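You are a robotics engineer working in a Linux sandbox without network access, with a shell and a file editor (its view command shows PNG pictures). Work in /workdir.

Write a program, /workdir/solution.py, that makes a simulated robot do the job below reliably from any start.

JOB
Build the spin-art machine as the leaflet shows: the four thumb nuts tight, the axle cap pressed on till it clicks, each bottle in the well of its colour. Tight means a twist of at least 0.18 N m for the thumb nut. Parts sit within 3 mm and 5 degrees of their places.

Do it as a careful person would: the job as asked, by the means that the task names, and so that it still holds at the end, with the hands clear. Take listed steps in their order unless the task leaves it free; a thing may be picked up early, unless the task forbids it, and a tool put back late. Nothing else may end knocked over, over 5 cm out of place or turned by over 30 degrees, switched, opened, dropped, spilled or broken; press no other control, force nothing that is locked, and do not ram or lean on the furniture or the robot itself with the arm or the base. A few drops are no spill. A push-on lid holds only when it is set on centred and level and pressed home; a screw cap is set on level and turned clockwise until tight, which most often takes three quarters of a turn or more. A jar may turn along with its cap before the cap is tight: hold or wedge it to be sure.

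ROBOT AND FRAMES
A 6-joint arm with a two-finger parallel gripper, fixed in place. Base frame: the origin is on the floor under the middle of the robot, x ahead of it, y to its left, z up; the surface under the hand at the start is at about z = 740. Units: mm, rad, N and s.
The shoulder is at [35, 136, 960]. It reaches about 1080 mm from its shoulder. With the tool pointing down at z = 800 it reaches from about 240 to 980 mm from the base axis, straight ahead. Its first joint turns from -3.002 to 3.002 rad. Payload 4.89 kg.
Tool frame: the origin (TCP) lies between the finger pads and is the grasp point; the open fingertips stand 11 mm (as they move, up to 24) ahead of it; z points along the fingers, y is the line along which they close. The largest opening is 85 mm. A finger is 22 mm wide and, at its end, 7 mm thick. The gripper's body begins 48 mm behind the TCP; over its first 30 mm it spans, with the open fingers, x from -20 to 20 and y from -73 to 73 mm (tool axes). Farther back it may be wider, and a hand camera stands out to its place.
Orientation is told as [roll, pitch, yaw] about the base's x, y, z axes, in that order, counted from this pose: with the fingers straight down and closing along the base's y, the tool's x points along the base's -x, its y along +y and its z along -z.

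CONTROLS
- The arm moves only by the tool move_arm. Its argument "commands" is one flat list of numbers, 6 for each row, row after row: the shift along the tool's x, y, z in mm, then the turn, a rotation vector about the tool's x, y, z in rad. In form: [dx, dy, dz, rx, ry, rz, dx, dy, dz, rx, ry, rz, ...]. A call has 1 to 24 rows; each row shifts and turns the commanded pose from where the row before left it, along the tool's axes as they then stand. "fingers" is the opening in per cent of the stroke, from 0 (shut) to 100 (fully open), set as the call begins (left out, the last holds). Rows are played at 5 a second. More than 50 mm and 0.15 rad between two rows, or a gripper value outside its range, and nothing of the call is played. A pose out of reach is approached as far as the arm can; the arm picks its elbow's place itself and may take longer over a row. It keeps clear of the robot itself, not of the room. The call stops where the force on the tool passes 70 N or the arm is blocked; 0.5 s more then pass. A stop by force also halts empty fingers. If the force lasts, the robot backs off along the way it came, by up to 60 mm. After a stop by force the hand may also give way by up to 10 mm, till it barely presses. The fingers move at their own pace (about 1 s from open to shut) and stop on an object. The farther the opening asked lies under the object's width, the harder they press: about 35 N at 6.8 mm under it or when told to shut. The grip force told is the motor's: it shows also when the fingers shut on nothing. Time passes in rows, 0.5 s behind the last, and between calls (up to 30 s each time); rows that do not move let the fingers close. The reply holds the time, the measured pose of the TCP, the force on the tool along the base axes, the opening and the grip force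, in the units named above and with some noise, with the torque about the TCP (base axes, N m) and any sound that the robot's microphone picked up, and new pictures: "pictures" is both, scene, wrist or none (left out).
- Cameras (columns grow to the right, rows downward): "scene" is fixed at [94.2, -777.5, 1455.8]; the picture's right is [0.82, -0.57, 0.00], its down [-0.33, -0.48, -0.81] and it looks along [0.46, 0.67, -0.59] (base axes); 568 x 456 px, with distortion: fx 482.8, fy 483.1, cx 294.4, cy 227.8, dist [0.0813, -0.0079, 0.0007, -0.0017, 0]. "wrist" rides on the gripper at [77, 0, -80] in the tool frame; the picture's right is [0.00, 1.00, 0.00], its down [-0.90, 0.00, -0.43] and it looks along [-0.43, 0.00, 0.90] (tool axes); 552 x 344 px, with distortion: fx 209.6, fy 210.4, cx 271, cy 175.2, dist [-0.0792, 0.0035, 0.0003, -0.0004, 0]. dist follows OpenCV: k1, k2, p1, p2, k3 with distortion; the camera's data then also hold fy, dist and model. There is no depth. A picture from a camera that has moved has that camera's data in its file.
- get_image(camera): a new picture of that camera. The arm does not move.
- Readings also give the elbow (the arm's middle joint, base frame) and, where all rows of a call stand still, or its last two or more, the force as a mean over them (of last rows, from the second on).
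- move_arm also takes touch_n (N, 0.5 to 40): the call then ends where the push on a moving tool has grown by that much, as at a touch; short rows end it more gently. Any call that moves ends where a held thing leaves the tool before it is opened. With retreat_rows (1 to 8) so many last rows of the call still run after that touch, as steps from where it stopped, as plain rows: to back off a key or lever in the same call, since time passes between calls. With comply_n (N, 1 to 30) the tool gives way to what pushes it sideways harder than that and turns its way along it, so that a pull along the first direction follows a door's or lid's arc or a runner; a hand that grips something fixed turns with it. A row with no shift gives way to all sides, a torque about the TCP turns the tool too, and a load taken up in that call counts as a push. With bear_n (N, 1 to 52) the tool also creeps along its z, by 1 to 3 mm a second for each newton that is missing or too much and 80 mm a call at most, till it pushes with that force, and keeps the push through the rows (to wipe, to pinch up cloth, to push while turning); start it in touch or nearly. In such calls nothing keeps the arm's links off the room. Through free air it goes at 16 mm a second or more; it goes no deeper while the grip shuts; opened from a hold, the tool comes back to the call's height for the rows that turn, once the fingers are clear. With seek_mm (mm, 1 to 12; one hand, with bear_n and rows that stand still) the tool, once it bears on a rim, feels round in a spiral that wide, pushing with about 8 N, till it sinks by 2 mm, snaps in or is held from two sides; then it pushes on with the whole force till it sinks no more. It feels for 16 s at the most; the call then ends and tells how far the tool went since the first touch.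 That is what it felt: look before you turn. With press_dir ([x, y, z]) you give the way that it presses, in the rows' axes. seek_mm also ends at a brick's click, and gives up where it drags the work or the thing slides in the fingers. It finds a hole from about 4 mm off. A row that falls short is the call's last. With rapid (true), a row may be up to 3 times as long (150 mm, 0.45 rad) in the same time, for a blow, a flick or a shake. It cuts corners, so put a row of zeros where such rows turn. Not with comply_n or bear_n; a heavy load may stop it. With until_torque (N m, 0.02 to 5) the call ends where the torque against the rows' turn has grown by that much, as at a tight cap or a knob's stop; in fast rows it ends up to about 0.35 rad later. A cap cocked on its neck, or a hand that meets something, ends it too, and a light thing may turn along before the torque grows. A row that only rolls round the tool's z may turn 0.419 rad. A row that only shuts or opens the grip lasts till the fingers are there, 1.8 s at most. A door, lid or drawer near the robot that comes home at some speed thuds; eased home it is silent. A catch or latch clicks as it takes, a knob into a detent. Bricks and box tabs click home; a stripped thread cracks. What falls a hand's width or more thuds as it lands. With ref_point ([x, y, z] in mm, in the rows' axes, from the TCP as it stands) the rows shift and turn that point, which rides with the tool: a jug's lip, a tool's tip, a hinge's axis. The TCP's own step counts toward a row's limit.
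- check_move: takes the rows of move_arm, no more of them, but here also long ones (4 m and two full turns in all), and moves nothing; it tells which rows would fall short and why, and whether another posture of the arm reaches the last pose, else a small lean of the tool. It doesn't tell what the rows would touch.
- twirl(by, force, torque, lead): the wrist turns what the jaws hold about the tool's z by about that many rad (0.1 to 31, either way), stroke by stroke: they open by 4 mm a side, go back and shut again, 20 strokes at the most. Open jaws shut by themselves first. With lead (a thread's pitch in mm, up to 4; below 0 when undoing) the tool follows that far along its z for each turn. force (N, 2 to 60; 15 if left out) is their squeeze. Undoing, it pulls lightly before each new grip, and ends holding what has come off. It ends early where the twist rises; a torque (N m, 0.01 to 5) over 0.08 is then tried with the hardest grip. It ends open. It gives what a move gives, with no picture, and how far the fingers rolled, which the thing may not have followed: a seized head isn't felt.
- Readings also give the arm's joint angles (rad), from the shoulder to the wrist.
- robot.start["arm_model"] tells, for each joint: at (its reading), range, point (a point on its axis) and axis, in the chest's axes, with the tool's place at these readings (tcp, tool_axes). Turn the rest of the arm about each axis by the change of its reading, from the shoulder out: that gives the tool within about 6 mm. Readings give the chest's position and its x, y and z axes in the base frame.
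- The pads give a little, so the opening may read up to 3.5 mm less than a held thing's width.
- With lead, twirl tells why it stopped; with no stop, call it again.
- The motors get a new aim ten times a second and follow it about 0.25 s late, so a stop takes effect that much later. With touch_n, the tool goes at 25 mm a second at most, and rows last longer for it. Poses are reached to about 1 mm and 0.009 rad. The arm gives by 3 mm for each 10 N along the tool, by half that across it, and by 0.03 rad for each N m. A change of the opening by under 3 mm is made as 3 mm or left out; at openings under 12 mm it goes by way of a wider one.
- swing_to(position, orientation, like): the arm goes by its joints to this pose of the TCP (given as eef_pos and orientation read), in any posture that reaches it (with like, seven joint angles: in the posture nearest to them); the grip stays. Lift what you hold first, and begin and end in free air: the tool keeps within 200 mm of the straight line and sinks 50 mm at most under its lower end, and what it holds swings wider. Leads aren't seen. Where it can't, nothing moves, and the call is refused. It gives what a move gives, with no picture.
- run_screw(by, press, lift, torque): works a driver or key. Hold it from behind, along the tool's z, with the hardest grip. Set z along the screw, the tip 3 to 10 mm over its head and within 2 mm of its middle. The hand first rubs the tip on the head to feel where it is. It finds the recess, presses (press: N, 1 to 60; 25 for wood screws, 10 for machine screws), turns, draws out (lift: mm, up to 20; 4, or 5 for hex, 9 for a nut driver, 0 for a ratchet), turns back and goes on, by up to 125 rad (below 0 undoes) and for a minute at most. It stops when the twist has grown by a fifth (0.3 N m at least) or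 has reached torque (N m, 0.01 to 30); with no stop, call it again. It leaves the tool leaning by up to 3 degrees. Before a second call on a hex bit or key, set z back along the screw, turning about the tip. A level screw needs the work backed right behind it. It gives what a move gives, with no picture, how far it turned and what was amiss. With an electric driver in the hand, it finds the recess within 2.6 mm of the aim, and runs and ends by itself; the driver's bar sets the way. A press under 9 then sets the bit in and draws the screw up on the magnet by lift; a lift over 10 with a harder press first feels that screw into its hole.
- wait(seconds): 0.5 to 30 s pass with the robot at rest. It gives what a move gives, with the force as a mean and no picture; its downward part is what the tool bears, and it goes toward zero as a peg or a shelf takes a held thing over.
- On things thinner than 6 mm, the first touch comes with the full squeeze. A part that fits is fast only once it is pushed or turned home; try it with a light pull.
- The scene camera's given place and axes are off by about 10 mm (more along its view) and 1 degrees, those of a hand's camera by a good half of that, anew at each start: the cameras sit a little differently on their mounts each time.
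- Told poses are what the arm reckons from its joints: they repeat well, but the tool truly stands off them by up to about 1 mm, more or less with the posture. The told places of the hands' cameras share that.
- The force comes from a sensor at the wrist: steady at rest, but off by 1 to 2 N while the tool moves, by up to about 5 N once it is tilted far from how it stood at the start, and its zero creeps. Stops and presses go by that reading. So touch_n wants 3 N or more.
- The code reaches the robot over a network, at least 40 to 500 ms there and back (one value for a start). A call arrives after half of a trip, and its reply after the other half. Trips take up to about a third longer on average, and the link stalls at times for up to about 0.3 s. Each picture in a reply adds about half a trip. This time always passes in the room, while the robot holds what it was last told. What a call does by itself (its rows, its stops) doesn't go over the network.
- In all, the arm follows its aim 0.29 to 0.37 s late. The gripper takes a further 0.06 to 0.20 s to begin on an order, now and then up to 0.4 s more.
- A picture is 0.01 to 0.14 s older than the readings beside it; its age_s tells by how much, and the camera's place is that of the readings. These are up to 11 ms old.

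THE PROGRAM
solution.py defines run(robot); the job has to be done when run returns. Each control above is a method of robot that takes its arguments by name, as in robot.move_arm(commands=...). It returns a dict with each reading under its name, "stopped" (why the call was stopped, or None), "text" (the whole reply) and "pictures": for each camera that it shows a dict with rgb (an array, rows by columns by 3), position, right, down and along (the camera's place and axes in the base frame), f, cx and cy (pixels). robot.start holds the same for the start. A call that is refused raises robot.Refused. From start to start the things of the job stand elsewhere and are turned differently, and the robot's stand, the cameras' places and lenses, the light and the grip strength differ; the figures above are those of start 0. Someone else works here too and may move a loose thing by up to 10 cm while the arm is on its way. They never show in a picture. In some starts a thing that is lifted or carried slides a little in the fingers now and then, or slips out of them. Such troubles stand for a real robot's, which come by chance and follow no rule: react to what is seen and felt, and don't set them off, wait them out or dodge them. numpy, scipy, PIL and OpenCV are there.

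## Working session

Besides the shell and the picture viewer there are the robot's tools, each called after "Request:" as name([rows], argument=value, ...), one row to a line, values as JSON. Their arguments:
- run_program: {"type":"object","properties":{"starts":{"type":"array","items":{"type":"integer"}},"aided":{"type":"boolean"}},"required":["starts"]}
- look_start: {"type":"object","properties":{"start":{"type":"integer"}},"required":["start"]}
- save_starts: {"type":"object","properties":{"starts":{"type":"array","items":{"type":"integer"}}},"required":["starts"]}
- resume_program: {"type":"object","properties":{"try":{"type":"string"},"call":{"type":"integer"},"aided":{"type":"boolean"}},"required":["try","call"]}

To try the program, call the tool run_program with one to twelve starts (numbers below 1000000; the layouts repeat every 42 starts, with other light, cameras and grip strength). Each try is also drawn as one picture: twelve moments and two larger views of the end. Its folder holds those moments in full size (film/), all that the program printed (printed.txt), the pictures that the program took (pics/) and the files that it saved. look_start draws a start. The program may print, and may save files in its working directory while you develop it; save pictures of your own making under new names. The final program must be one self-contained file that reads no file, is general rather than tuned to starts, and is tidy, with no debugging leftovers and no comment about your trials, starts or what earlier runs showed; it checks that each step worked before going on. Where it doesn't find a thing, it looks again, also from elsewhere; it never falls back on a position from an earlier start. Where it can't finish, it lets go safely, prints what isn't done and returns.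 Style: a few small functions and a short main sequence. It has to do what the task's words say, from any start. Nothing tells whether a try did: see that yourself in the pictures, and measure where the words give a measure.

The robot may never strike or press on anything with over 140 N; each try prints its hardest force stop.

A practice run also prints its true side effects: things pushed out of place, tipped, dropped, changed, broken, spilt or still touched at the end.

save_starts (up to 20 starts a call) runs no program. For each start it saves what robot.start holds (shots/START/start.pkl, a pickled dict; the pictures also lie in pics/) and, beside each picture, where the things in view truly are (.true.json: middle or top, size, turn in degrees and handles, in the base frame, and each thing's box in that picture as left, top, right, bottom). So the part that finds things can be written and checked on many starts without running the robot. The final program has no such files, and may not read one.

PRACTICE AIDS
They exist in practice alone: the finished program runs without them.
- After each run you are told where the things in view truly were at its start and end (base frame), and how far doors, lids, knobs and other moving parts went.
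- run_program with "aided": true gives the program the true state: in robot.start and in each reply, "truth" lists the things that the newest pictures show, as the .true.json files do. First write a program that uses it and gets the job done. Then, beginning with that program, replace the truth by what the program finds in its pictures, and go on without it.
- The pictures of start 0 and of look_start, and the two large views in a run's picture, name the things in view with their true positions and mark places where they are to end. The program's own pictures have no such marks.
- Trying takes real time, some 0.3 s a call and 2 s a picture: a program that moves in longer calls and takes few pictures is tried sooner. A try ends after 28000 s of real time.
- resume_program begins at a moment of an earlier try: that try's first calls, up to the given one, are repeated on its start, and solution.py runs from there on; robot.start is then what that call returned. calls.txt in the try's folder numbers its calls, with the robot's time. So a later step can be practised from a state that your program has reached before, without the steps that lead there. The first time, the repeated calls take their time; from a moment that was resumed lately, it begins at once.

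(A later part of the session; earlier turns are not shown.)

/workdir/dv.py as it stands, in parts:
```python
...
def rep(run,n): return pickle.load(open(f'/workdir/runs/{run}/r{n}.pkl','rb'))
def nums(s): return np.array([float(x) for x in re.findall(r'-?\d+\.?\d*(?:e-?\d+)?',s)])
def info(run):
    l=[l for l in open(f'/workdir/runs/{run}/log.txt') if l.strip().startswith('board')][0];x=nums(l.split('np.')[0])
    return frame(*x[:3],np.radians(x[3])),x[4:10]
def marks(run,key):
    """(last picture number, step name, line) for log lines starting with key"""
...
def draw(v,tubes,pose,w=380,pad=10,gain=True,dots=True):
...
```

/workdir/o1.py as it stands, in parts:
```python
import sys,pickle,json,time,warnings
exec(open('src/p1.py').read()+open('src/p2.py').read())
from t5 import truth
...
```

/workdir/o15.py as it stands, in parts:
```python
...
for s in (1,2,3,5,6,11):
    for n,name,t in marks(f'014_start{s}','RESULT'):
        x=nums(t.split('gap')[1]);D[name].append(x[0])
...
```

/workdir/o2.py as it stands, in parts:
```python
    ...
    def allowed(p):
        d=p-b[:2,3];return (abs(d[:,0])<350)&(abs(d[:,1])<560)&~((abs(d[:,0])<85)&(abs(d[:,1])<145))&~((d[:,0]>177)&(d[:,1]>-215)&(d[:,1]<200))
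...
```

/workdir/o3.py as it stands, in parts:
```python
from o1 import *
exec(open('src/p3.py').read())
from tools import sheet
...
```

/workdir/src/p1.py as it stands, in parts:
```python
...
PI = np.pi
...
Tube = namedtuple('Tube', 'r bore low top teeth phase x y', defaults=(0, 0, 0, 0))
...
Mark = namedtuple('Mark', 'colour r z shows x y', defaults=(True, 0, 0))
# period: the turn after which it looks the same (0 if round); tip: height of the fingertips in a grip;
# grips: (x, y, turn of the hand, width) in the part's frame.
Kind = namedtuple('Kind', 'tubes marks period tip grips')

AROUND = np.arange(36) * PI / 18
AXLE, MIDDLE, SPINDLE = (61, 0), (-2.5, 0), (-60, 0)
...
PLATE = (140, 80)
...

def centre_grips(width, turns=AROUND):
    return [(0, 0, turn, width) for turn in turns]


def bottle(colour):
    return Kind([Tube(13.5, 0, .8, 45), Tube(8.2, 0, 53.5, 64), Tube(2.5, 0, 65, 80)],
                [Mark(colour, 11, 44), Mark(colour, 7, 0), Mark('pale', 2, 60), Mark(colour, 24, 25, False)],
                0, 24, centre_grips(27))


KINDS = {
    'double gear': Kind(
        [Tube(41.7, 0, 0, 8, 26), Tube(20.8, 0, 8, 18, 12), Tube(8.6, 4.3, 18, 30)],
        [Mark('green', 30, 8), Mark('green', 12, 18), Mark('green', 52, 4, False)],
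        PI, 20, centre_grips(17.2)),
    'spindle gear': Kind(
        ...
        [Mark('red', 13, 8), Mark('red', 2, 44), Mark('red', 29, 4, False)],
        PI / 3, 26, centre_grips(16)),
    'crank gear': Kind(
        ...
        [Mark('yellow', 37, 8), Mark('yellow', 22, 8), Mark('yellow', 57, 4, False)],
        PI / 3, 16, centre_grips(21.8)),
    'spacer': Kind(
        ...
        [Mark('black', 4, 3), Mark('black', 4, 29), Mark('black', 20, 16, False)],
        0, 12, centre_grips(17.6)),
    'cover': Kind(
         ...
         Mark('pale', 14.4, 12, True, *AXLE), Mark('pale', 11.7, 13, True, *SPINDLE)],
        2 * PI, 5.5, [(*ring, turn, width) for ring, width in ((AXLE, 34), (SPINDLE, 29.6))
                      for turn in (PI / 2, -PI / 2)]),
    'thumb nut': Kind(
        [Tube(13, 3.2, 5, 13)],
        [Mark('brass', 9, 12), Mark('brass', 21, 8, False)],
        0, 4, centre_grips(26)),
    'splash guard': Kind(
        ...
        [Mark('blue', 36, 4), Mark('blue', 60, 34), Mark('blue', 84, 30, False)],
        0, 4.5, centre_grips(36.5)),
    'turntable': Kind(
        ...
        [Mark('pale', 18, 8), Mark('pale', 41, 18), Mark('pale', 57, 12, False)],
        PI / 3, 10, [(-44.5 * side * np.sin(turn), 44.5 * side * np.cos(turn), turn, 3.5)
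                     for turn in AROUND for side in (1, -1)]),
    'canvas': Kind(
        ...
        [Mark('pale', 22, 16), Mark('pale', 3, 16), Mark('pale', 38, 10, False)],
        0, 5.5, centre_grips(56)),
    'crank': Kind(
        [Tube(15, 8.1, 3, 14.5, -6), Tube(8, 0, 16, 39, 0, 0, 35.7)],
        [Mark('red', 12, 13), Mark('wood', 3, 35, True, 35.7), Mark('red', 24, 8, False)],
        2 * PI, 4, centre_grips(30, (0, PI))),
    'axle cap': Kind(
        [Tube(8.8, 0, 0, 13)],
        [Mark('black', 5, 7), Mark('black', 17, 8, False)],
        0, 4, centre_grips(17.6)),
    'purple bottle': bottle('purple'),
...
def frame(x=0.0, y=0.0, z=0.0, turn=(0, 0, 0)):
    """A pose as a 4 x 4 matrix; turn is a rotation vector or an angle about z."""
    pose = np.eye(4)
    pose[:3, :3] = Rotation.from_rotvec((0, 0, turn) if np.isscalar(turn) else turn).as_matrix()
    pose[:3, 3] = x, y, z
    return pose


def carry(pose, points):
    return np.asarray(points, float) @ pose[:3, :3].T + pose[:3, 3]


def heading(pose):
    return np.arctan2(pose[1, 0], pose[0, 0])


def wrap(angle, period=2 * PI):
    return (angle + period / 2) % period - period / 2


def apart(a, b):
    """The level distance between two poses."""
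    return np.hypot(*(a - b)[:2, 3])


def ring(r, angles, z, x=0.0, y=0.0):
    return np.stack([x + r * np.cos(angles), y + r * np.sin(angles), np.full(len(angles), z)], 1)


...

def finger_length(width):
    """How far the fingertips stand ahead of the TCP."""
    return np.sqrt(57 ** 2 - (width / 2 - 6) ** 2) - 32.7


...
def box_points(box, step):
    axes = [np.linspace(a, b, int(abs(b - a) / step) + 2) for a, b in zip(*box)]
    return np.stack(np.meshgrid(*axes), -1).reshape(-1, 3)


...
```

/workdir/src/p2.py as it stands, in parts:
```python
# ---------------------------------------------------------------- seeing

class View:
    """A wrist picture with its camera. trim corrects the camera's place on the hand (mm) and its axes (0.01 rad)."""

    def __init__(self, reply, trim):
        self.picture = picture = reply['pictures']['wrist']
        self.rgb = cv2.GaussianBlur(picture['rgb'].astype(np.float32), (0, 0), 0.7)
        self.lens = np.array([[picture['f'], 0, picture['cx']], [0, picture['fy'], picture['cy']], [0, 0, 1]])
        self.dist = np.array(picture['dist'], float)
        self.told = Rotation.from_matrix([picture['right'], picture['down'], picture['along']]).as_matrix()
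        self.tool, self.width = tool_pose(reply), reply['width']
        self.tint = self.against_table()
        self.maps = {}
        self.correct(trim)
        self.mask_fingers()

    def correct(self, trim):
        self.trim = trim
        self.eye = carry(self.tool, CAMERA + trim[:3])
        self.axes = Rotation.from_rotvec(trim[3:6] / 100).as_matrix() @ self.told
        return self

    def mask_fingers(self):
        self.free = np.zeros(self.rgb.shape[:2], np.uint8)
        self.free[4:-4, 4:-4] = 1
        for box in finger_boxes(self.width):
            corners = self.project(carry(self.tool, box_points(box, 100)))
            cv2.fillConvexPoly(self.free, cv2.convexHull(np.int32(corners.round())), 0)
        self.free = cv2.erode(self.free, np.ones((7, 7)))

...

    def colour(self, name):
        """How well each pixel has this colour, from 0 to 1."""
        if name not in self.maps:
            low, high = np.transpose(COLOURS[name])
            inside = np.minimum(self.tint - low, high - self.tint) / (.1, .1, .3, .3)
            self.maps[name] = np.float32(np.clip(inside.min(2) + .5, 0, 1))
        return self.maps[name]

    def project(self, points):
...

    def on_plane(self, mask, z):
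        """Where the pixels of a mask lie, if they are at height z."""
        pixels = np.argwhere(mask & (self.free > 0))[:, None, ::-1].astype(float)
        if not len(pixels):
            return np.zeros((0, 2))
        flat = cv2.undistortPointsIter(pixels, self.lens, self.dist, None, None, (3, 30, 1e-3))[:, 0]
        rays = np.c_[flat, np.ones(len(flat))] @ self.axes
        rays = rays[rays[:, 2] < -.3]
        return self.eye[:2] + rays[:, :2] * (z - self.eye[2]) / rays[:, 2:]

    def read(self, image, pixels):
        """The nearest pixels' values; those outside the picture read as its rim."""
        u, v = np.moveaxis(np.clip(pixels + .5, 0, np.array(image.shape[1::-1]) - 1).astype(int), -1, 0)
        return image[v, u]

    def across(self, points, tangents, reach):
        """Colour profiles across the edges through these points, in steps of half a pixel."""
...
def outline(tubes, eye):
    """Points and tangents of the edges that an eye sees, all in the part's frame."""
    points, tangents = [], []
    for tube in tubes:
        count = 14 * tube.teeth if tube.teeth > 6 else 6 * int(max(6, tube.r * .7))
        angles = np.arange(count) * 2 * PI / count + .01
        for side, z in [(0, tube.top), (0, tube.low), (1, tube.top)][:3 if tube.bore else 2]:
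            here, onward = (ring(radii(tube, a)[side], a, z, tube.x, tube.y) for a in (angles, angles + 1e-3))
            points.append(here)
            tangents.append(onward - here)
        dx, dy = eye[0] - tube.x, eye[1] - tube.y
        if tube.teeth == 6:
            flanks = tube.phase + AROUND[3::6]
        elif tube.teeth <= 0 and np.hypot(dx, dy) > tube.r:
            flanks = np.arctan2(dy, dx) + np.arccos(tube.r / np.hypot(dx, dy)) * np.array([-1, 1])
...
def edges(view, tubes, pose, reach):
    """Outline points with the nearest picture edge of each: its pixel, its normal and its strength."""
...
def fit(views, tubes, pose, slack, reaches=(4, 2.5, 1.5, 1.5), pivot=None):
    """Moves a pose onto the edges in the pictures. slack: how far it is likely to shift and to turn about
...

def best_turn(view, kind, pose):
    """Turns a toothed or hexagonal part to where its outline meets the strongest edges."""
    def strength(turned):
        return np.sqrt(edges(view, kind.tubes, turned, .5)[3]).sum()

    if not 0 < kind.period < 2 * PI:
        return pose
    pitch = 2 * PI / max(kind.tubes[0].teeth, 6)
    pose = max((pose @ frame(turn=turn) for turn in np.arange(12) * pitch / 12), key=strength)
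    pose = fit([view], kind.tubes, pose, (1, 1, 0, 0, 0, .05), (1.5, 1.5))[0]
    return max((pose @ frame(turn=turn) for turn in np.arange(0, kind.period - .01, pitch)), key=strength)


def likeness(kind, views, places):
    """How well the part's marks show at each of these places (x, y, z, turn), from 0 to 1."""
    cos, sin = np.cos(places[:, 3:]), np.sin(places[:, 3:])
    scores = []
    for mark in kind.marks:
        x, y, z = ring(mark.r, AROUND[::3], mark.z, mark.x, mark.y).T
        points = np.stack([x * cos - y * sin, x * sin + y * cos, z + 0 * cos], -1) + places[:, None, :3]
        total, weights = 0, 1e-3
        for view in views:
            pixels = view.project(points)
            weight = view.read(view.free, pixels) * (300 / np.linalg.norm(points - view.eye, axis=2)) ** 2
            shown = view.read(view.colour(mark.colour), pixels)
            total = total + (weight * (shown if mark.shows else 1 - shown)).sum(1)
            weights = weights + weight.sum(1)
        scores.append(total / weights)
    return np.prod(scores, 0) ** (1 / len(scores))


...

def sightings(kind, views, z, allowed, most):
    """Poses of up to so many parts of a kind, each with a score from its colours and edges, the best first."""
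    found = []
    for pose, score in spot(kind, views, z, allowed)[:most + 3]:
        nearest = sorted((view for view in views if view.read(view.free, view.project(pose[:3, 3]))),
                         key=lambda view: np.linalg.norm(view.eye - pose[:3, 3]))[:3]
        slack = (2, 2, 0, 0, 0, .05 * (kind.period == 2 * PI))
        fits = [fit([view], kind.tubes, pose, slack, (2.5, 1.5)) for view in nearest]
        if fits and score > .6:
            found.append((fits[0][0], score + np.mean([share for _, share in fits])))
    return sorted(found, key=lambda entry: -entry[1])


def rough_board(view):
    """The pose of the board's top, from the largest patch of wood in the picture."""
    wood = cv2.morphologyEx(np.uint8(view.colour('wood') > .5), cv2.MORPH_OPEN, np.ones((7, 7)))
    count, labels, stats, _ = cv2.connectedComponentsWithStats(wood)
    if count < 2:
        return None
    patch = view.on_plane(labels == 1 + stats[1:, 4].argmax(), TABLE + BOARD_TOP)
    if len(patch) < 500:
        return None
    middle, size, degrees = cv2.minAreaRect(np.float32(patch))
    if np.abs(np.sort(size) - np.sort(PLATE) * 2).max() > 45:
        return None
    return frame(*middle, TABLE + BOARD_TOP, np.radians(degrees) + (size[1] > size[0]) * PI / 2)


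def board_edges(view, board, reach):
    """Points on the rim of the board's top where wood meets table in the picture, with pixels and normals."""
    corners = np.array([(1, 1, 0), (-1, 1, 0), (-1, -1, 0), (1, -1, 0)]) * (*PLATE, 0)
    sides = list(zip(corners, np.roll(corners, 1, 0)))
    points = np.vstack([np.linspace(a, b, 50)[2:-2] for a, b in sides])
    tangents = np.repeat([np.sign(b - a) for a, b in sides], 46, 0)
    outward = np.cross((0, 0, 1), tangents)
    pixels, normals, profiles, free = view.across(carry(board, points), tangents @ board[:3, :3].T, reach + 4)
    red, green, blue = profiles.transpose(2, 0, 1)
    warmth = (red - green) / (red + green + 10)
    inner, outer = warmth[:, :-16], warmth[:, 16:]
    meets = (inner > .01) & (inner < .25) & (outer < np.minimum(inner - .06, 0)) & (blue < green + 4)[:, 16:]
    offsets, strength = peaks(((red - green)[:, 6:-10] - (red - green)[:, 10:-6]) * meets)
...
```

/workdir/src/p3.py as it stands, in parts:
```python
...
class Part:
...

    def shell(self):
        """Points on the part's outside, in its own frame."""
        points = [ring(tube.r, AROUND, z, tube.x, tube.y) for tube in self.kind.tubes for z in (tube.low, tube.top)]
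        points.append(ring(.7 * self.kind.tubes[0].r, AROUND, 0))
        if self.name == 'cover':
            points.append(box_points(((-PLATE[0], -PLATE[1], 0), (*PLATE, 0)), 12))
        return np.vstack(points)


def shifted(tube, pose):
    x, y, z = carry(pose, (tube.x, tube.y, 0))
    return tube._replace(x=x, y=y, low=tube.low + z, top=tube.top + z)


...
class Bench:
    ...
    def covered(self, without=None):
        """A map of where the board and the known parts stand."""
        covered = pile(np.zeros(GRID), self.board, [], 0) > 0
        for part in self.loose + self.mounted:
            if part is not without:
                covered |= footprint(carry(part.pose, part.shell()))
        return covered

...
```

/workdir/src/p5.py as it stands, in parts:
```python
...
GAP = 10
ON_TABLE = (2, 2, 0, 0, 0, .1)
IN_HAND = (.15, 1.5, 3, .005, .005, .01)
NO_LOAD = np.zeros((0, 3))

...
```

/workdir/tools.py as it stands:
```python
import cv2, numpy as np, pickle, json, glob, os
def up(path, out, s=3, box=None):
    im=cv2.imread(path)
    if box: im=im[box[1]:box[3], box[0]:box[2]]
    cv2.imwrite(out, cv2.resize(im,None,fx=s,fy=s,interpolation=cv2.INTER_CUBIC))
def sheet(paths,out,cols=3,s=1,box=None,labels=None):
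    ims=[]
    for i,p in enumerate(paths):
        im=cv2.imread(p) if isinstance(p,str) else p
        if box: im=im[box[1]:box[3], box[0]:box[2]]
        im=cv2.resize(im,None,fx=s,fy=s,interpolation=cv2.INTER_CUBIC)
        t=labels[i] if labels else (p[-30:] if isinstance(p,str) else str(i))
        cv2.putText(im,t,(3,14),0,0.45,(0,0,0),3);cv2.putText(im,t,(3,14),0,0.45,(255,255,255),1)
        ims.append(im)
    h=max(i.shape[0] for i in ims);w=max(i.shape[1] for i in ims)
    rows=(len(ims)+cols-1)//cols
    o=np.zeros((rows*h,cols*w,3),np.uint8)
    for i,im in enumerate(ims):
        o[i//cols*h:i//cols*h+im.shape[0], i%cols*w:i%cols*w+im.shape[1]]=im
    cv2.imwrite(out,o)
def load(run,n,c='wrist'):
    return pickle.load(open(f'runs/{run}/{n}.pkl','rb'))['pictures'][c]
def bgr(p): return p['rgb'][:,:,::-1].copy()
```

```bash
cd /workdir && ls shots | head -50 | tr '\n' ' '; ls shots/3 shots/3/pics; python -c "
import json,glob
f=glob.glob('shots/3/pics/*scene*.true.json')[0];d=json.load(open(f));print(type(d),len(d));print(json.dumps(d)[:1500])"; ls runs | tr '\n' ' '
```

```text
0 1 10 11 12 13 14 15 16 17 18 19 2 20 21 22 23 24 25 26 27 28 29 3 30 31 32 33 34 35 36 37 38 39 4 40 41 42 43 5 6 7 8 9 shots/3:
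pics
start.pkl

shots/3/pics:
000_scene.json
000_scene.png
000_scene.true.json
000_wrist.json
000_wrist.png
000_wrist.true.json
<class 'dict'> 2
{"time_s": 0.0, "things": [{"name": "spindle gear", "centre": [693.0, -233.0, 769.0], "size": [40.0, 40.0, 58.0], "yaw": -119.0, "tilt": 0, "foot_top_z": [740.0, 797.0], "box": [399, 355, 424, 388]}, {"name": "double gear", "centre": [673.0, -95.0, 755.0], "size": [83.0, 83.0, 30.0], "yaw": -84.0, "tilt": 0, "foot_top_z": [740.0, 770.0], "box": [341, 300, 385, 338]}, {"name": "crank gear", "centre": [565.0, 79.0, 765.0], "size": [95.0, 95.0, 51.0], "yaw": -93.0, "tilt": 0, "foot_top_z": [740.0, 791.0], "box": [257, 253, 302, 289]}, {"name": "spacer", "centre": [994.0, 451.0, 756.0], "size": [18.0, 18.0, 32.0], "yaw": 106.0, "tilt": 0, "foot_top_z": [740.0, 772.0], "box": [371, 136, 379, 148]}, {"name": "spacer", "centre": [649.0, 258.0, 756.0], "size": [18.0, 18.0, 32.0], "yaw": -2.0, "tilt": 0, "foot_top_z": [740.0, 772.0], "box": [284, 200, 291, 216]}, {"name": "spacer", "centre": [750.0, -64.0, 756.0], "size": [18.0, 18.0, 32.0], "yaw": -36.0, "tilt": 0, "foot_top_z": [740.0, 772.0], "box": [386, 283, 397, 300]}, {"name": "spacer", "centre": [906.0, 229.0, 756.0], "size": [18.0, 18.0, 32.0], "yaw": 71.0, "tilt": 0, "foot_top_z": [740.0, 772.0], "box": [382, 185, 391, 199]}, {"name": "gear cover", "centre": [770.0, 472.0, 750.0], "size": [280.0, 160.0, 20.0], "yaw": 1.0, "tilt": 0, "foot_top_z": [740.0, 760.0], "box": [245, 135, 358, 184]}, {"name": "splash guard", "centre": [873.0, -45.0, 760.0], "size": [136.0, 136.0, 40.0], "yaw": -90.0, "tilt": 0, "foot_top_z": [740.0, 
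002_start1 005_start0 006_start0 007_start0 008_start0 008_start1 008_start10 008_start11 008_start2 008_start3 008_start4 008_start5 008_start6 008_start7 008_start8 008_start9 009_start0 009_start11 009_start8 010_start0 011_start0 012_start0 012_start3 013_start0 013_start11 013_start3 013_start8 014_start1 014_start11 014_start2 014_start3 014_start5 014_start6 
```

```bash
cd /workdir && cp -r src src_old2
cat > o14.py <<'E'
from dv import *
ims=[];labs=[]
for run in ('014_start1','014_start2','014_start5','014_start6','014_start11'):
    board,trim=info(run)
    for key in ('close','in hand'):
      for name in ('thumb nut','axle cap'):
        n=[m for m in marks(run,key) if m[1]==name][0][0]
        v=View(rep(run,n),trim);im=v.picture['rgb'][150:250,225:320,::-1].astype(np.float32)
        im=np.uint8(255*np.clip(im/np.percentile(im,99.5),0,1)**.55)
        ims.append(im);labs.append(f'{run[9:]} {n}')
sheet(ims,'v/a.png',8,2,labels=labs)
E
python o14.py
```

```text
(no output)
```

View /workdir/v/a.png

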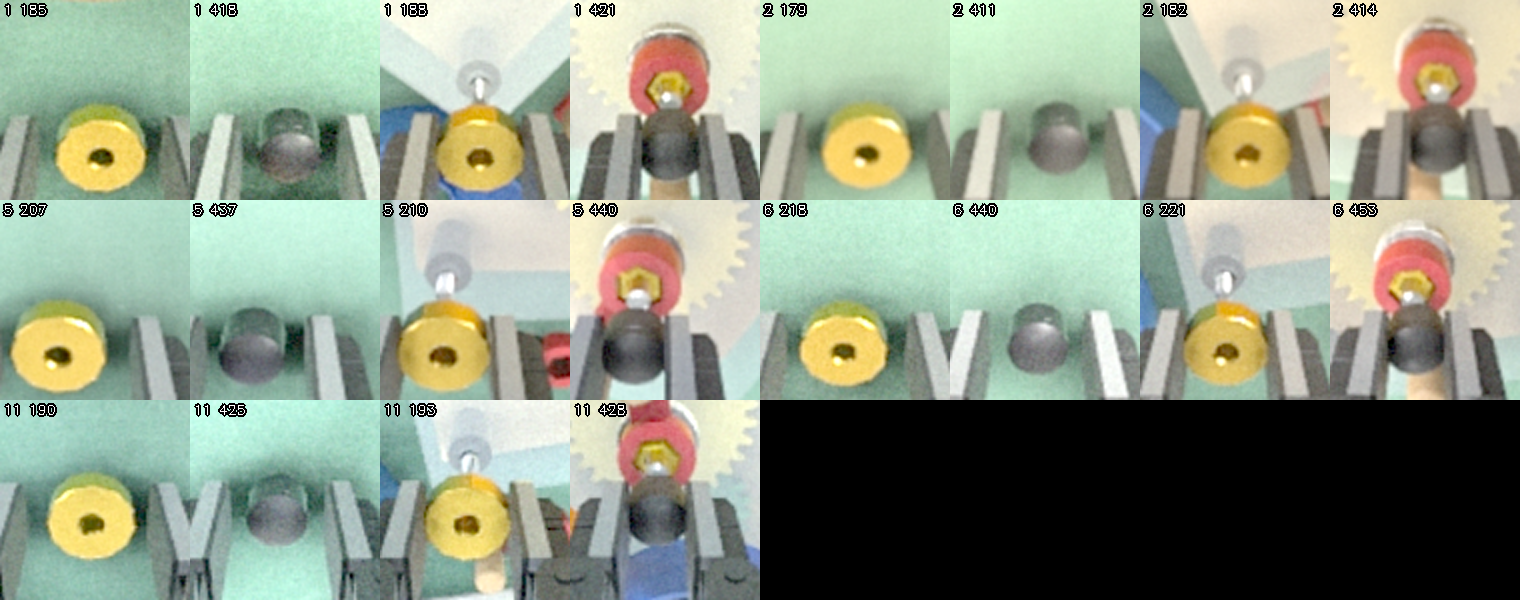

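```bash
cd /workdir && python - <<'E'
import re
p=open('src/p2.py').read()
p=p.replace('''        self.maps = {}
        self.correct(trim)
        self.mask_fingers()
''','''        self.maps = {}
        self.correct(trim)
        self.mask_fingers()
        self.grain = self.edge_directions()
''')
p=p.replace('''    def colour(self, name):''','''    def edge_directions(self):
        """For each pixel, the square of the complex direction of its edge; it fades to 0 where there is none."""
        shades = np.sqrt(self.rgb + 4)
        along = (cv2.Sobel(shades, -1, 0, 1) - 1j * cv2.Sobel(shades, -1, 1, 0)) / 8
        return np.complex64((along ** 2).sum(2) / ((np.abs(along) ** 2).sum(2) + .06) * self.free)

    def colour(self, name):''')
p=p.replace('''def best_turn(''','''def lock(views, tubes, pose, span, rise=0):
    """Shifts a pose, by up to span sideways and rise upward, to where its outline runs most along edges.
    Gives the pose and that support, from 0 to 1."""
    steps = np.arange(-span, span + .1, 1.2)
    shifts = np.stack(np.meshgrid(steps, steps, np.arange(-rise, rise + .1, 2.5)), -1).reshape(-1, 3)
    support, count = np.zeros(len(shifts)), 0
    for view in views:
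        points, tangents = outline(tubes, carry(np.linalg.inv(pose), view.eye))
        points, onward = (carry(pose, p)[::len(p) // 150 + 1] for p in (points, points + .2 * tangents))
        pixels = view.project(points)
        free = view.read(view.free, pixels) > 0
        along = np.exp(-2j * np.angle((view.project(onward) - pixels) @ (1, 1j)))
        support += (view.read(view.grain, view.project(points[free] + shifts[:, None])) @ along[free]).real
        count += free.sum()
    return frame(*shifts[support.argmax()]) @ pose, support.max() / max(count, 20 * len(views))


def best_turn(''')
open('src/p2.py','w').write(p)
E
cat > o16.py <<'E'
from dv import *
import collections
D=collections.defaultdict(list)
for s in (1,2,3,5,6,11):
    run=f'014_start{s}';board,trim=info(run)
    S=marks(run,'sight');F={n:t for n,_,t in marks(run,'fit')}
    for n,name,t in S:
        if n not in F: continue
        x=nums(F[n]);v=View(rep(run,n),trim);pose=frame(*x[:3],np.radians(x[3]));k=KINDS[name]
        t0=time.time();p,sc=lock([v],k.tubes,pose,8.4);t1=time.time()-t0
        p2,sh=fit([v],k.tubes,p,ON_TABLE,(2,1.5));s0=lock([v],k.tubes,pose,0)[1];s2=lock([v],k.tubes,p2,0)[1]
        neg=lock([v],k.tubes,frame(35,30)@pose,8.4)[1]
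        D[name].append((apart(p2,pose),s0,s2,neg,t1))
for k,v in D.items():
    v=np.array(v);print(k,'\n moved',v[:,0].round(1),'\n new',v[:,2],'\n neg',v[:,3].max().round(2),v[:,4].mean().round(3))
E
python o16.py
```

```text
double gear 
 moved [0. 0. 0. 0. 0. 0. 0. 0.] 
 new [0.41 0.38 0.4  0.46 0.39 0.4  0.38 0.44] 
 neg 0.09 0.01
spindle gear 
 moved [0.5 0.  0.  0.  0.  0. ] 
 new [0.42 0.39 0.37 0.38 0.4  0.45] 
 neg 0.04 0.007
crank gear 
 moved [0. 0. 0. 0. 0. 0. 0.] 
 new [0.65 0.57 0.53 0.58 0.62 0.55 0.61] 
 neg 0.07 0.01
spacer 
 moved [0.  0.  0.  0.  0.  0.1 6.7 0.  0.2 0.1 0.  0.3 0.1 0.1 0.  0.  5.7 0.1 0.  0.  0.  0.  0.1 0.  0.  0.  0.  0.  0.  0.  0.  0. ] 
 new [0.72 0.89 0.71 0.85 0.87 0.8  0.65 0.69 0.85 0.79 0.75 0.66 0.81 0.72 0.8  0.86 0.67 0.86 0.83 0.86 0.8  0.86 0.73 0.87 0.84 0.83 0.82 0.8  0.69 0.79 0.84 0.85] 
 neg 0.17 0.004
cover 
 moved [0. 0. 0. 0. 0. 0.] 
 new [0.87 0.86 0.86 0.87 0.89 0.86] 
 neg 0.06 0.007
thumb nut 
 moved [0.  0.  0.  0.  0.  0.1 0.  0.  0.  0.  0.1 0.1 0.1 0.  0.  0.  0.  0.  0.1 0.  0.1 0.  0.  0.  0.  0. ] 
 new [0.88 0.85 0.82 0.89 0.91 0.83 0.88 0.85 0.91 0.94 0.91 0.93 0.9  0.93 0.93 0.83 0.86 0.83 0.91 0.83 0.78 0.9  0.91 0.89 0.95 0.91] 
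 neg 0.2 0.004
splash guard 
 moved [0.2 0.5 0.2 0.1 0.2 0.4 0.3] 
 new [0.84 0.85 0.87 0.86 0.89 0.88 0.83] 
 neg 0.11 0.006
turntable 
 moved [0.  0.  0.  0.  0.  0.  0.1 0.1] 
 new [0.72 0.74 0.74 0.73 0.79 0.79 0.74 0.76] 
 neg 0.05 0.01
canvas 
 moved [0. 0. 0. 0. 0. 0. 0. 0. 0.] 
 new [0.94 0.95 0.95 0.93 0.95 0.95 0.95 0.91 0.95] 
 neg 0.11 0.003
crank 
 moved [0. 0. 0. 0. 0. 0. 0. 0. 0. 0. 0.] 
 new [0.81 0.82 0.88 0.88 0.85 0.87 0.85 0.88 0.87 0.84 0.8 ] 
 neg 0.19 0.005
axle cap 
 moved [0. 0. 0. 0. 0. 0.] 
 new [0.63 0.81 0.57 0.85 0.88 0.74] 
 neg 0.13 0.003
purple bottle 
 moved [0.2 0.  0.  1.3 0.  0.  0. ] 
 new [0.61 0.59 0.67 0.62 0.67 0.62 0.67] 
 neg 0.16 0.005
orange bottle 
 moved [0.  0.  0.1 0.  0.  0. ] 
 new [0.7  0.69 0.76 0.74 0.69 0.66] 
 neg 0.15 0.005
```

```bash
cd /workdir && cat > o17.py <<'E'
from dv import *
import collections
D=collections.defaultdict(list)
for s in (1,2,3,5,6,11):
    run=f'014_start{s}';board,trim=info(run)
    A=marks(run,'after');T=marks(run,'track');prev=None
    for i,(n,name,t) in enumerate(A):
        try: st=pickle.load(open(f'runs/{run}/state{i+1}.pkl','rb'))
        except Exception:
            continue
        pose=st['mounted'][-1][1];k=KINDS[name];v=View(rep(run,n),trim)
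        p,sc=lock([v],k.tubes,pose,2.4)
        p2,sc2=lock([v],k.tubes,pose,14.4)
        neg=lock([prev],k.tubes,pose,2.4)[1] if prev else 0
        D[name].append((sc,apart(p2,pose),neg));prev=v
    for n,name,t in marks(run,'close'):
        v=View(rep(run,n),trim);x=nums(t)[3:6];k=KINDS[name]
        if k.period: continue
        pose=frame(*carry(v.tool,x));D['close '+name].append((lock([v],k.tubes,pose,1.2)[1],0,lock([v],k.tubes,frame(0,0,0)@frame(*carry(v.tool,x+(40,0,0))),1.2)[1]))
for k,v in D.items():
    v=np.array(v);print(k,v[:,0],'\n      off',v[:,1].round(1) if v[:,1].any() else '','neg',v[:,2].max().round(2))
E
python o17.py
```

```text
double gear [0.45 0.38 0.44 0.32 0.42 0.4 ] 
      off [0. 0. 0. 0. 0. 0.] neg 0.0
spindle gear [0.33 0.31 0.33 0.37 0.35 0.42] 
      off [0.  1.2 0.  1.2 1.2 0. ] neg 0.12
crank gear [0.46 0.52 0.48 0.5  0.5  0.49] 
      off [0.  1.2 1.2 1.7 0.  0. ] neg 0.1
spacer [ 0.49  0.66  0.66  0.61  0.5   0.29  0.67  0.56  0.51  0.64  0.61  0.61  0.58 -0.01  0.58  0.61  0.62  0.63  0.67  0.59  0.54  0.63  0.58  0.63] 
      off [ 3.4  1.2  1.7  2.7  3.4  9.6  2.4  4.3  3.4  2.7  2.4  1.7  1.7 11.3  0.   3.4  3.4  0.   2.4  4.3  4.3  2.4  3.8  3.4] neg 0.13
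cover [0.75 0.81 0.84 0.8  0.85 0.81] 
      off [0. 0. 0. 0. 0. 0.] neg 0.15
thumb nut [0.73 0.85 0.73 0.68 0.76 0.79 0.71 0.77 0.81 0.78 0.84 0.77 0.8  0.75 0.75 0.81 0.71 0.83 0.75 0.66 0.77 0.8  0.83 0.77] 
      off [1.2 0.  0.  1.2 0.  1.2 1.2 1.2 0.  1.2 0.  0.  1.2 1.2 1.7 0.  1.7 1.2 1.7 1.7 1.2 1.2 1.2 1.2] neg 0.37
splash guard [0.92 0.92 0.91 0.89 0.9  0.9 ] 
      off [0.  0.  0.  0.  1.2 0. ] neg 0.14
turntable [0.69 0.75 0.68 0.72 0.77 0.76] 
      off [0.  1.2 2.4 2.4 1.2 1.7] neg 0.22
canvas [0.89 0.83 0.93 0.86 0.89 0.87] 
      off [1.2 1.2 1.2 1.2 1.2 0. ] neg 0.65
crank [0.73 0.73 0.7  0.7  0.7 ] 
      off [1.7 1.2 1.2 2.7 1.2] neg 0.36
axle cap [0.82 0.79 0.7  0.8  0.77] 
      off [1.2 1.2 0.  1.7 1.2] neg 0.66
purple bottle [0.66 0.57 0.69 0.62 0.54] 
      off [1.2 1.7 0.  1.2 6. ] neg 0.56
close spacer [0.58 0.77 0.65 0.79 0.65 0.62 0.28 0.6  0.84 0.69 0.81 0.61 0.65 0.76 0.71 0.75 0.35 0.76 0.8  0.78 0.72 0.75 0.64 0.72 0.78 0.62 0.61 0.64 0.78 0.62 0.86 0.66] 
      off  neg 0.15
close thumb nut [0.85 0.85 0.7  0.86 0.9  0.79 0.85 0.79 0.89 0.88 0.85 0.85 0.87 0.82 0.9  0.8  0.85 0.82 0.83 0.82 0.8  0.88 0.92 0.77 0.89 0.84] 
      off  neg 0.05
close splash guard [0.8  0.83 0.82 0.84 0.82 0.86 0.67] 
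      off  neg 0.14
close canvas [0.89 0.84 0.86 0.75 0.85 0.86 0.9  0.83 0.9 ] 
      off  neg 0.01
close axle cap [0.48 0.67 0.63 0.67 0.73 0.64] 
      off  neg 0.04
close purple bottle [0.54 0.46 0.55 0.59 0.54 0.56 0.58] 
      off  neg 0.12
close orange bottle [0.58 0.62 0.52 0.63 0.45 0.62] 
      off  neg 0.12
```

```bash
cd /workdir && python - <<'E'
p=open('src/p1.py').read()
p=p.replace('''# period: the turn after which it looks the same (0 if round); tip: height of the fingertips in a grip;
# grips: (x, y, turn of the hand, width) in the part's frame.
Kind = namedtuple('Kind', 'tubes marks period tip grips')
''','''# In the part's frame: the opening, the height of the fingertips, the turn of the hand and its place.
Grip = namedtuple('Grip', 'width tip turn x y', defaults=(0, 0))
# period: the turn after which it looks the same (0 if round); spare: grips that only serve to move it.
Kind = namedtuple('Kind', 'tubes marks period grips spare', defaults=([],))
''')
p=p.replace('''def centre_grips(width, turns=AROUND):
    return [(0, 0, turn, width) for turn in turns]
''','''def across(width, tip, turns=AROUND, place=(0, 0)):
    return [Grip(width, tip, turn, *place) for turn in turns]
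''')
for a,b in [('0, 24, centre_grips(27)','0, across(27, 24)'),('PI, 20, centre_grips(17.2)','PI, across(17.2, 20)'),('26, centre_grips(16)','across(16, 26)'),
 ('16, centre_grips(21.8)','across(21.8, 16)'),('12, centre_grips(17.6)','across(17.6, 12)'),('4, centre_grips(26)','across(26, 4)'),('4.5, centre_grips(36.5)','across(36.5, 4.5)'),
 ('5.5, centre_grips(56)','across(56, 5.5)'),('4, centre_grips(30, (0, PI))','across(30, 4, (0, PI)), across(16, 20, place=(35.7, 0))'),('4, centre_grips(17.6)','across(17.6, 4)'),
 ('''5.5, [(*ring, turn, width) for ring, width in ((AXLE, 34), (SPINDLE, 29.6))
                      for turn in (PI / 2, -PI / 2)]''','across(34, 5.5, (PI / 2, -PI / 2), AXLE) + across(29.6, 5.5, (PI / 2, -PI / 2), SPINDLE)'),
 ('''10, [(-44.5 * side * np.sin(turn), 44.5 * side * np.cos(turn), turn, 3.5)
                     for turn in AROUND for side in (1, -1)]''','''[Grip(3.5, 10, turn, -side * np.sin(turn), side * np.cos(turn))
                 for turn in AROUND for side in (44.5, -44.5)]''')]:
    assert a in p,a
    p=p.replace(a,b)
p=p.replace('''def wrap(angle''','''def tilt(pose):
    return np.arccos(np.clip(pose[2, 2], -1, 1))


def level(pose):
    """The pose, set upright."""
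    return frame(*pose[:3, 3], heading(pose))


def wrap(angle''')
p=p.replace('''def finger_length(''','''def shell(kind):
    """Points on a part's outside, in its own frame."""
    points = [ring(tube.r, AROUND, z, tube.x, tube.y) for tube in kind.tubes for z in (tube.low, tube.top)]
    points.append(ring(.5 * kind.tubes[0].r, AROUND, 0))
    if kind is KINDS['cover']:
        points.append(box_points(((-PLATE[0], -PLATE[1], 0), (*PLATE, 0)), 12))
    return np.vstack(points)


def finger_length(''')
open('src/p1.py','w').write(p)

p=open('src/p2.py').read()
a=p.index('    def on_plane(');b=p.index('    def read(')
p=p[:a]+'''    def rays(self, mask):
        """For the pixels of a mask, the way from the eye that leads 1 mm down."""
        pixels = np.argwhere(mask & (self.free > 0))[:, None, ::-1].astype(float)
        if not len(pixels):
            return np.zeros((0, 3))
        flat = cv2.undistortPointsIter(pixels, self.lens, self.dist, None, None, (3, 30, 1e-3))[:, 0]
        rays = np.c_[flat, np.ones(len(flat))] @ self.axes
        rays = rays[rays[:, 2] < -.3]
        return rays / -rays[:, 2:]

    def on_plane(self, mask, z):
        """Where the pixels of a mask lie, if they are at height z."""
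        return (self.eye + self.rays(mask) * (self.eye[2] - z))[:, :2]

'''+p[b:]
a=p.index('def likeness(');b=p.index('def sightings(')
p=p[:a]+'''def likeness(marks, views, poses):
    """How well the marks show at each of these poses, from 0 to 1. Poses that fail one mark get no further."""
    scores, alive = np.ones(len(poses)), np.arange(len(poses))
    for mark in marks:
        points = (poses[alive, :3] @ np.c_[ring(mark.r, AROUND[::3], mark.z, mark.x, mark.y), np.ones(12)].T).swapaxes(1, 2)
        total, weights = 0, 1e-3
        for view in views:
            pixels = view.project(points)
            weight = view.read(view.free, pixels) * (300 / np.linalg.norm(points - view.eye, axis=2)) ** 2
            shown = view.read(view.colour(mark.colour), pixels)
            total = total + (weight * (shown if mark.shows else 1 - shown)).sum(1)
            weights = weights + weight.sum(1)
        scores[alive] *= total / weights
        scores[scores < .08] = 0
        alive = np.flatnonzero(scores)
    return scores ** (1 / len(marks))


def spot(kind, views, z, allowed):
    """Likely poses of a part that stands at height z, each with its likeness, the best first."""
    mark = kind.marks[0]
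    seen = np.vstack([view.on_plane(view.colour(mark.colour) > .5, z + mark.z) for view in views])
    seen = np.unique((seen / 3).round(), axis=0) * 3
    if mark.r > 5:
        seen = (seen[:, None] + ring(mark.r, AROUND[::3], 0)[:, :2]).reshape(-1, 2)
        seen, votes = np.unique((seen / 3).round(), axis=0, return_counts=True)
        seen = seen[votes >= 6] * 3
    seen = seen[allowed(seen)]
    poses, scores = np.zeros((0, 4, 4)), np.zeros(0)
    for turn in np.arange(90) * PI / 45 if kind.period == 2 * PI else [0]:
        tried = np.tile(frame(z=z, turn=turn) @ frame(-mark.x, -mark.y), (len(seen), 1, 1))
        tried[:, :2, 3] += seen
        like = likeness(kind.marks, views, tried)
        poses, scores = np.vstack([poses, tried[like > 0]]), np.r_[scores, like[like > 0]]
    found = []
    while len(poses):
        best = poses[scores.argmax()]
        near = np.hypot(*(poses - best)[:, :2, 3].T) < 1.8 * kind.tubes[0].r
        middle = poses[near & (scores > .95 * scores.max()), :3, 3].mean(0)
        found.append((frame(*middle, heading(best)), scores.max()))
        poses, scores = poses[~near], scores[~near]
    return found


'''+p[b:]
a=p.index('def sightings(');b=p.index('def rough_board(')
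p=p[:a]+'''def sightings(kind, views, z, allowed, most):
    """Poses of up to so many parts of a kind, each with a score from its colours and edges, the best first."""
    found = []
    for pose, score in spot(kind, views, z, allowed)[:most + 3]:
        nearest = sorted((view for view in views if view.read(view.free, view.project(pose[:3, 3]))),
                         key=lambda view: np.linalg.norm(view.eye - pose[:3, 3]))[:3]
        if nearest and score > .6:
            if kind.tubes[0].teeth <= 6:
                pose = lock(nearest, kind.tubes, pose, 8.4)[0]
            slack = (2, 2, 0, 0, 0, .05 * (kind.period == 2 * PI))
            fits = [fit([view], kind.tubes, pose, slack, (2.5, 1.5)) for view in nearest]
            found.append((fits[0][0], score + np.mean([share for _, share in fits])))
    return sorted(found, key=lambda entry: -entry[1])


def guesses(kind, views, floors, allowed):
    """Poses in any attitude and on any of the floors that suit a part's colours, the best first."""
    mark, count, chance = kind.marks[0], 10000, np.random.default_rng()
    rays = [view.rays(view.colour(mark.colour) > .5) for view in views]
    eyes, rays = np.repeat([view.eye for view in views], list(map(len, rays)), 0), np.vstack(rays)
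    poses, scores = np.zeros((0, 4, 4)), np.zeros(0)
    for _ in range(12 * (len(rays) > 0)):
        spin, yaw, angle = chance.uniform(0, 2 * PI, (3, count))
        turns = Rotation.from_euler('zyz', np.c_[spin, chance.choice(TILTS, count), yaw]).as_matrix()
        anchors = np.einsum('nij,nj->ni', turns, ring(mark.r, angle, mark.z, mark.x, mark.y))
        z = chance.choice(floors, count) - (turns[:, 2] @ shell(kind)[::3].T).min(1) + anchors[:, 2]
        pixels = chance.integers(len(rays), size=count)
        tried = np.tile(np.eye(4), (count, 1, 1))
        tried[:, :3, :3] = turns
        tried[:, :3, 3] = eyes[pixels] + rays[pixels] * (eyes[pixels, 2] - z)[:, None] - anchors
        tried = tried[allowed(tried)]
        like = likeness(kind.marks, views, tried)
        poses, scores = np.vstack([poses, tried[like > .4]]), np.r_[scores, like[like > .4]]
    poses = poses[np.argsort(-scores)]
    ends = poses[:, :3] @ np.transpose([(0, 0, -20, 1), (kind.tubes[-1].x, 0, 40, 1)])
    return poses[np.sort(np.unique((ends.reshape(-1, 6) / 12).round(), axis=0, return_index=True)[1])]


def examine(kind, views, starts, allowed):
    """The pose, near one of the starts, that suits close pictures best, and its support by their edges."""
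    def polished(pose):
        for reaches in ((4, 2.5, 1.5), (2, 1.5)):
            pose = fit(views, kind.tubes, pose, ANY_WAY, reaches, carry(pose, (0, 0, kind.grips[0].tip)))[0]
            if reaches[0] == 4:
                pose = best_turn(views, kind, pose)
        return lock(views, kind.tubes, pose, 0)

    locked = sorted((lock(views, kind.tubes, pose, 6, 2.5) for pose in starts), key=lambda entry: -entry[1])
    found = [polished(pose) for pose, _ in locked[:10]]
    found = [(pose, support) for pose, support in found
             if allowed(pose[None])[0] and likeness(kind.marks, views, pose[None])[0] > .5]
    return max(found, key=lambda entry: entry[1], default=(None, 0))


'''+p[b:]
a=p.index('def best_turn(');b=p.index('def likeness(')
p=p[:a]+'''def best_turn(views, kind, pose):
    """Turns a toothed or hexagonal part to where its outline meets the strongest edges."""
    def strength(turned):
        return sum(np.sqrt(edges(view, kind.tubes, turned, .5)[3]).sum() for view in views)

    if not 0 < kind.period < 2 * PI:
        return pose
    pitch = 2 * PI / max(kind.tubes[0].teeth, 6)
    pose = max((pose @ frame(turn=turn) for turn in np.arange(12) * pitch / 12), key=strength)
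    pose = fit(views, kind.tubes, pose, (1, 1, 0, 0, 0, .05), (1.5, 1.5))[0]
    return max((pose @ frame(turn=turn) for turn in np.arange(0, kind.period - .01, pitch)), key=strength)


'''+p[b:]
p=p.replace('''# ---------------------------------------------------------------- seeing

''','''# ---------------------------------------------------------------- seeing

# How far a pose is likely to be off: three shifts and three turns.
ON_TABLE = (2, 2, 0, 0, 0, .1)
IN_HAND = (.15, 1.5, 3, .005, .005, .01)
ANY_WAY = (3, 3, 3, .2, .2, .2)
# The tilts in which a fallen part may come to rest, the likelier ones several times.
TILTS = np.radians([0, 0, 0, 90, 90, 90, 90, 105, 180, 180, 10, 25, 45, 70, 135])


''')
open('src/p2.py','w').write(p)
p=open('src/p3.py').read()
a=p.index('    def shell(self)');b=p.index('def shifted')
p=p[:a].rstrip()+'\n\n\n'+p[b:]
p=p.replace('carry(part.pose, part.shell())','carry(part.pose, shell(part.kind))')
open('src/p3.py','w').write(p)
p=open('src/p5.py').read()
p=p.replace('''ON_TABLE = (2, 2, 0, 0, 0, .1)
IN_HAND = (.15, 1.5, 3, .005, .005, .01)
''','')
open('src/p5.py','w').write(p)
E
cat > o18.py <<'E'
from dv import *
run='014_start3';board,trim=info(run)
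V=[View(rep(run,n),trim) for n in (509,511,513)]
k=KINDS['crank'];ok=lambda P: np.hypot(*(P[:,:2,3]-(768,27)).T)<200
for i in range(3):
    t=time.time();G=guesses(k,V,[740,740,740,804],ok);t1=time.time()
    p,s=examine(k,V,G[:60],ok);print(len(G),round(t1-t,1),round(time.time()-t1,1),p[:3,3],np.degrees(tilt(p)),p[2,:3],s,carry(p,shell(k))[:,2].min(),likeness(k.marks,V,p[None]))
sheet([draw(v,k.tubes,p,pad=14) for v in V]+[draw(v,k.tubes,p,pad=14,dots=False) for v in V],'v/a.png',3,1)
E
python o18.py
```

```text
2223 1.2 1.6 [775.81  -6.   760.83] 126.37195647510609 [ 0.14 -0.79 -0.59] 0.46135557997582116 736.2740563308722 [0.8]
2292 1.0 1.7 [769.72  -3.34 761.33] 94.58240056348991 [-0.3  -0.95 -0.08] 0.3601136757489167 739.3786841251331 [0.79]
2232 1.1 1.5 [770.44  -5.39 758.51] 97.7685108452929 [-0.13 -0.98 -0.14] 0.4179492126828728 740.7351145840207 [0.81]
```

View /workdir/v/a.png

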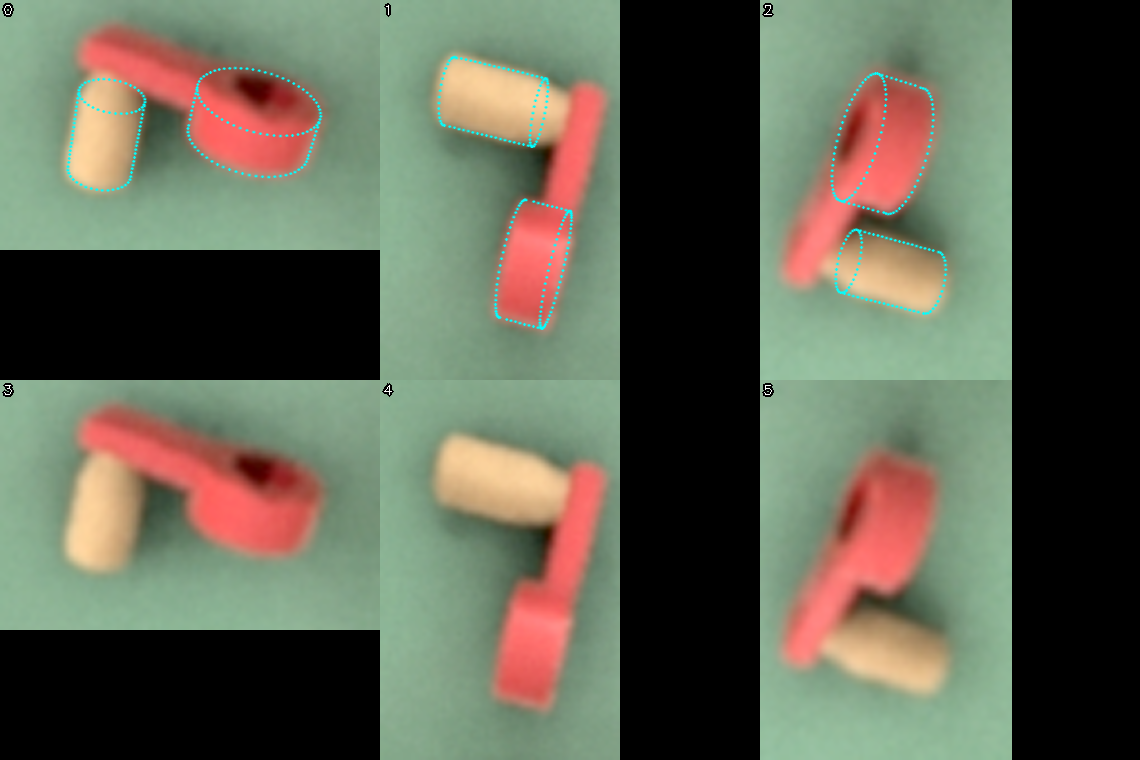

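```bash
cd /workdir && python - <<'E'
p=open('src/p2.py').read()
p=p.replace("for side, z in [(0, tube.top), (0, tube.low), (1, tube.top)][:3 if tube.bore else 2]:","for side, z in [(0, tube.top), (0, tube.low), (1, tube.top), (1, tube.low)][:4 if tube.bore else 2]:")
open('src/p2.py','w').write(p)
E
cat > o18.py <<'E'
from dv import *
run='014_start3';board,trim=info(run)
V=[View(rep(run,n),trim) for n in (509,511,513)]
k=KINDS['crank'];ok=lambda P: np.hypot(*(P[:,:2,3]-(768,27)).T)<200
G=guesses(k,V,[740],ok);p,s=examine(k,V,G[:200],ok);print(s,np.degrees(tilt(p)))
x=np.array([15,0,14.5,8,16,39,35.7,8.1])
def T(x): return [Tube(x[0],x[7],x[1],x[2],-6),Tube(x[3],0,x[4],x[5],0,0,x[6])]
def sc(x,p):
    q=fit(V,T(x),p,ANY_WAY,(4,2.5,1.5))[0];return lock(V,T(x),q,0)[1],q
best,p=sc(x,p);print(best)
for it in range(4):
  for i in range(8):
    if i==2: continue
    for d in (1,-1,.4,-.4):
        y=x.copy();y[i]+=d;s,q=sc(y,p)
        if s>best+.002: best,x,p=s,y,q
print(best,x,p[:3,3],np.degrees(tilt(p)),p[2,:3],carry(p,shell(k._replace(tubes=T(x))))[:,2].min())
sheet([draw(v,T(x),p,pad=14) for v in V],'v/a.png',3,1)
E
python o18.py
```

```text
0.4683456789927625 98.71930596847656
0.48919652948726905
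0.6413610739795819 [16.  -0.4 14.5  8.  12.2 39.4 33.3 10.1] [772.34  -7.14 753.7 ] 87.22106063047876 [-0.17 -0.98  0.05] 737.6991197864643
```

View /workdir/v/a.png

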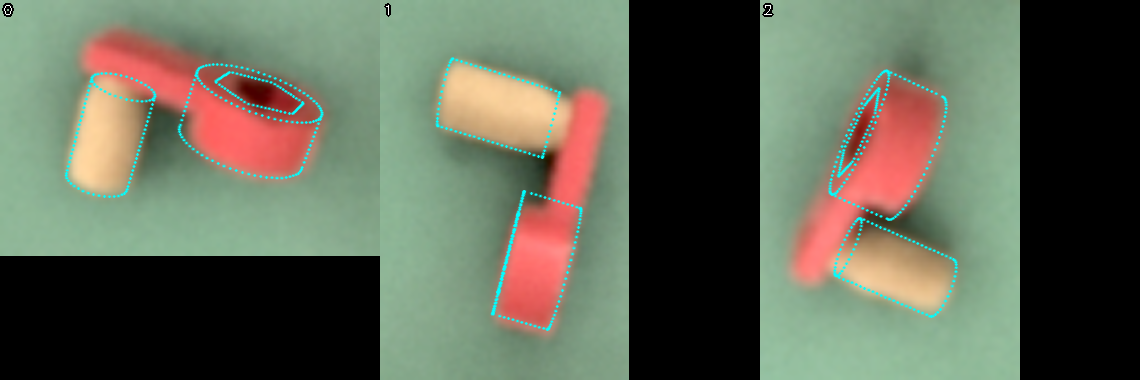

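```bash
cd /workdir && python - <<'E'
p=open('src/p1.py').read()
p=p.replace("[Tube(15, 8.1, 3, 14.5, -6), Tube(8, 0, 16, 39, 0, 0, 35.7)]","[Tube(15, 8.1, 0, 14.5, -6), Tube(8, 0, 15, 39, 0, 0, 35.7)]")
open('src/p1.py','w').write(p)
p=open('src/p2.py').read()
a=p.index('def examine(');b=p.index('def rough_board(')
p=p[:a]+'''def examine(kind, views, starts, allowed):
    """The pose, near one of the starts, that suits close pictures best, and its support by their edges."""
    def polished(pose):
        middle = carry(pose, shell(kind).mean(0))
        pose = best_turn(views, kind, fit(views, kind.tubes, pose, ANY_WAY, (4, 2.5, 1.5), middle)[0])
        pose = fit(views, kind.tubes, pose, ANY_WAY, (2, 1.5), middle)[0]
        plausible = allowed(pose[None])[0] and likeness(kind.marks, views, pose[None])[0] > .5
        return pose, lock(views, kind.tubes, pose, 0)[1] * plausible

    def best(entries, count):
        return sorted(entries, key=lambda entry: -entry[1])[:count]

    found, chance, middle = [], np.random.default_rng(), frame(*shell(kind).mean(0))
    for spread in (.3, .15, 0):
        locked = [lock(views, kind.tubes, pose, 6, 2.5) for pose in starts]
        found = best(found + [polished(pose) for pose, _ in best(locked, 6)], 3)
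        starts = [pose @ middle @ frame(turn=turn) @ np.linalg.inv(middle) for pose, _ in found
                  for turn in [(PI, 0, 0), *chance.normal(0, spread, (12, 3))]]
    return found[0] if found else (None, 0)


'''+p[b:]
open('src/p2.py','w').write(p)
E
cat > o18.py <<'E'
from dv import *
run='014_start3';board,trim=info(run)
V=[View(rep(run,n),trim) for n in (509,511,513)]
k=KINDS['crank'];ok=lambda P: np.hypot(*(P[:,:2,3]-(768,27)).T)<200
for i in range(4):
    t=time.time();G=guesses(k,V,[740,740,740,804],ok);t1=time.time()
    p,s=examine(k,V,G[:100],ok);print(len(G),round(t1-t,1),round(time.time()-t1,1),p[:3,3],np.degrees(tilt(p)),p[2,:3],s,carry(p,shell(k))[:,2].min(),likeness(k.marks,V,p[None]))
sheet([draw(v,k.tubes,p,pad=14) for v in V],'v/a.png',3,1)
E
python o18.py
```

```text
2249 1.3 4.8 [771.73  -5.55 756.61] 89.92330716005225 [-0.21 -0.98  0.  ] 0.5340493375754974 740.9963246321576 [0.74]
2236 1.1 4.9 [771.72  -5.57 756.65] 89.82178451720945 [-0.22 -0.98  0.  ] 0.5337357970708895 740.9950453970444 [0.74]
2248 1.1 4.4 [771.72  -5.58 756.58] 89.88576541492291 [-0.21 -0.98  0.  ] 0.5341774328270742 741.0185553767727 [0.74]
2208 0.9 4.7 [771.74  -5.53 756.62] 89.85799214867512 [-0.21 -0.98  0.  ] 0.5333029537855569 741.0276465115649 [0.74]
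```

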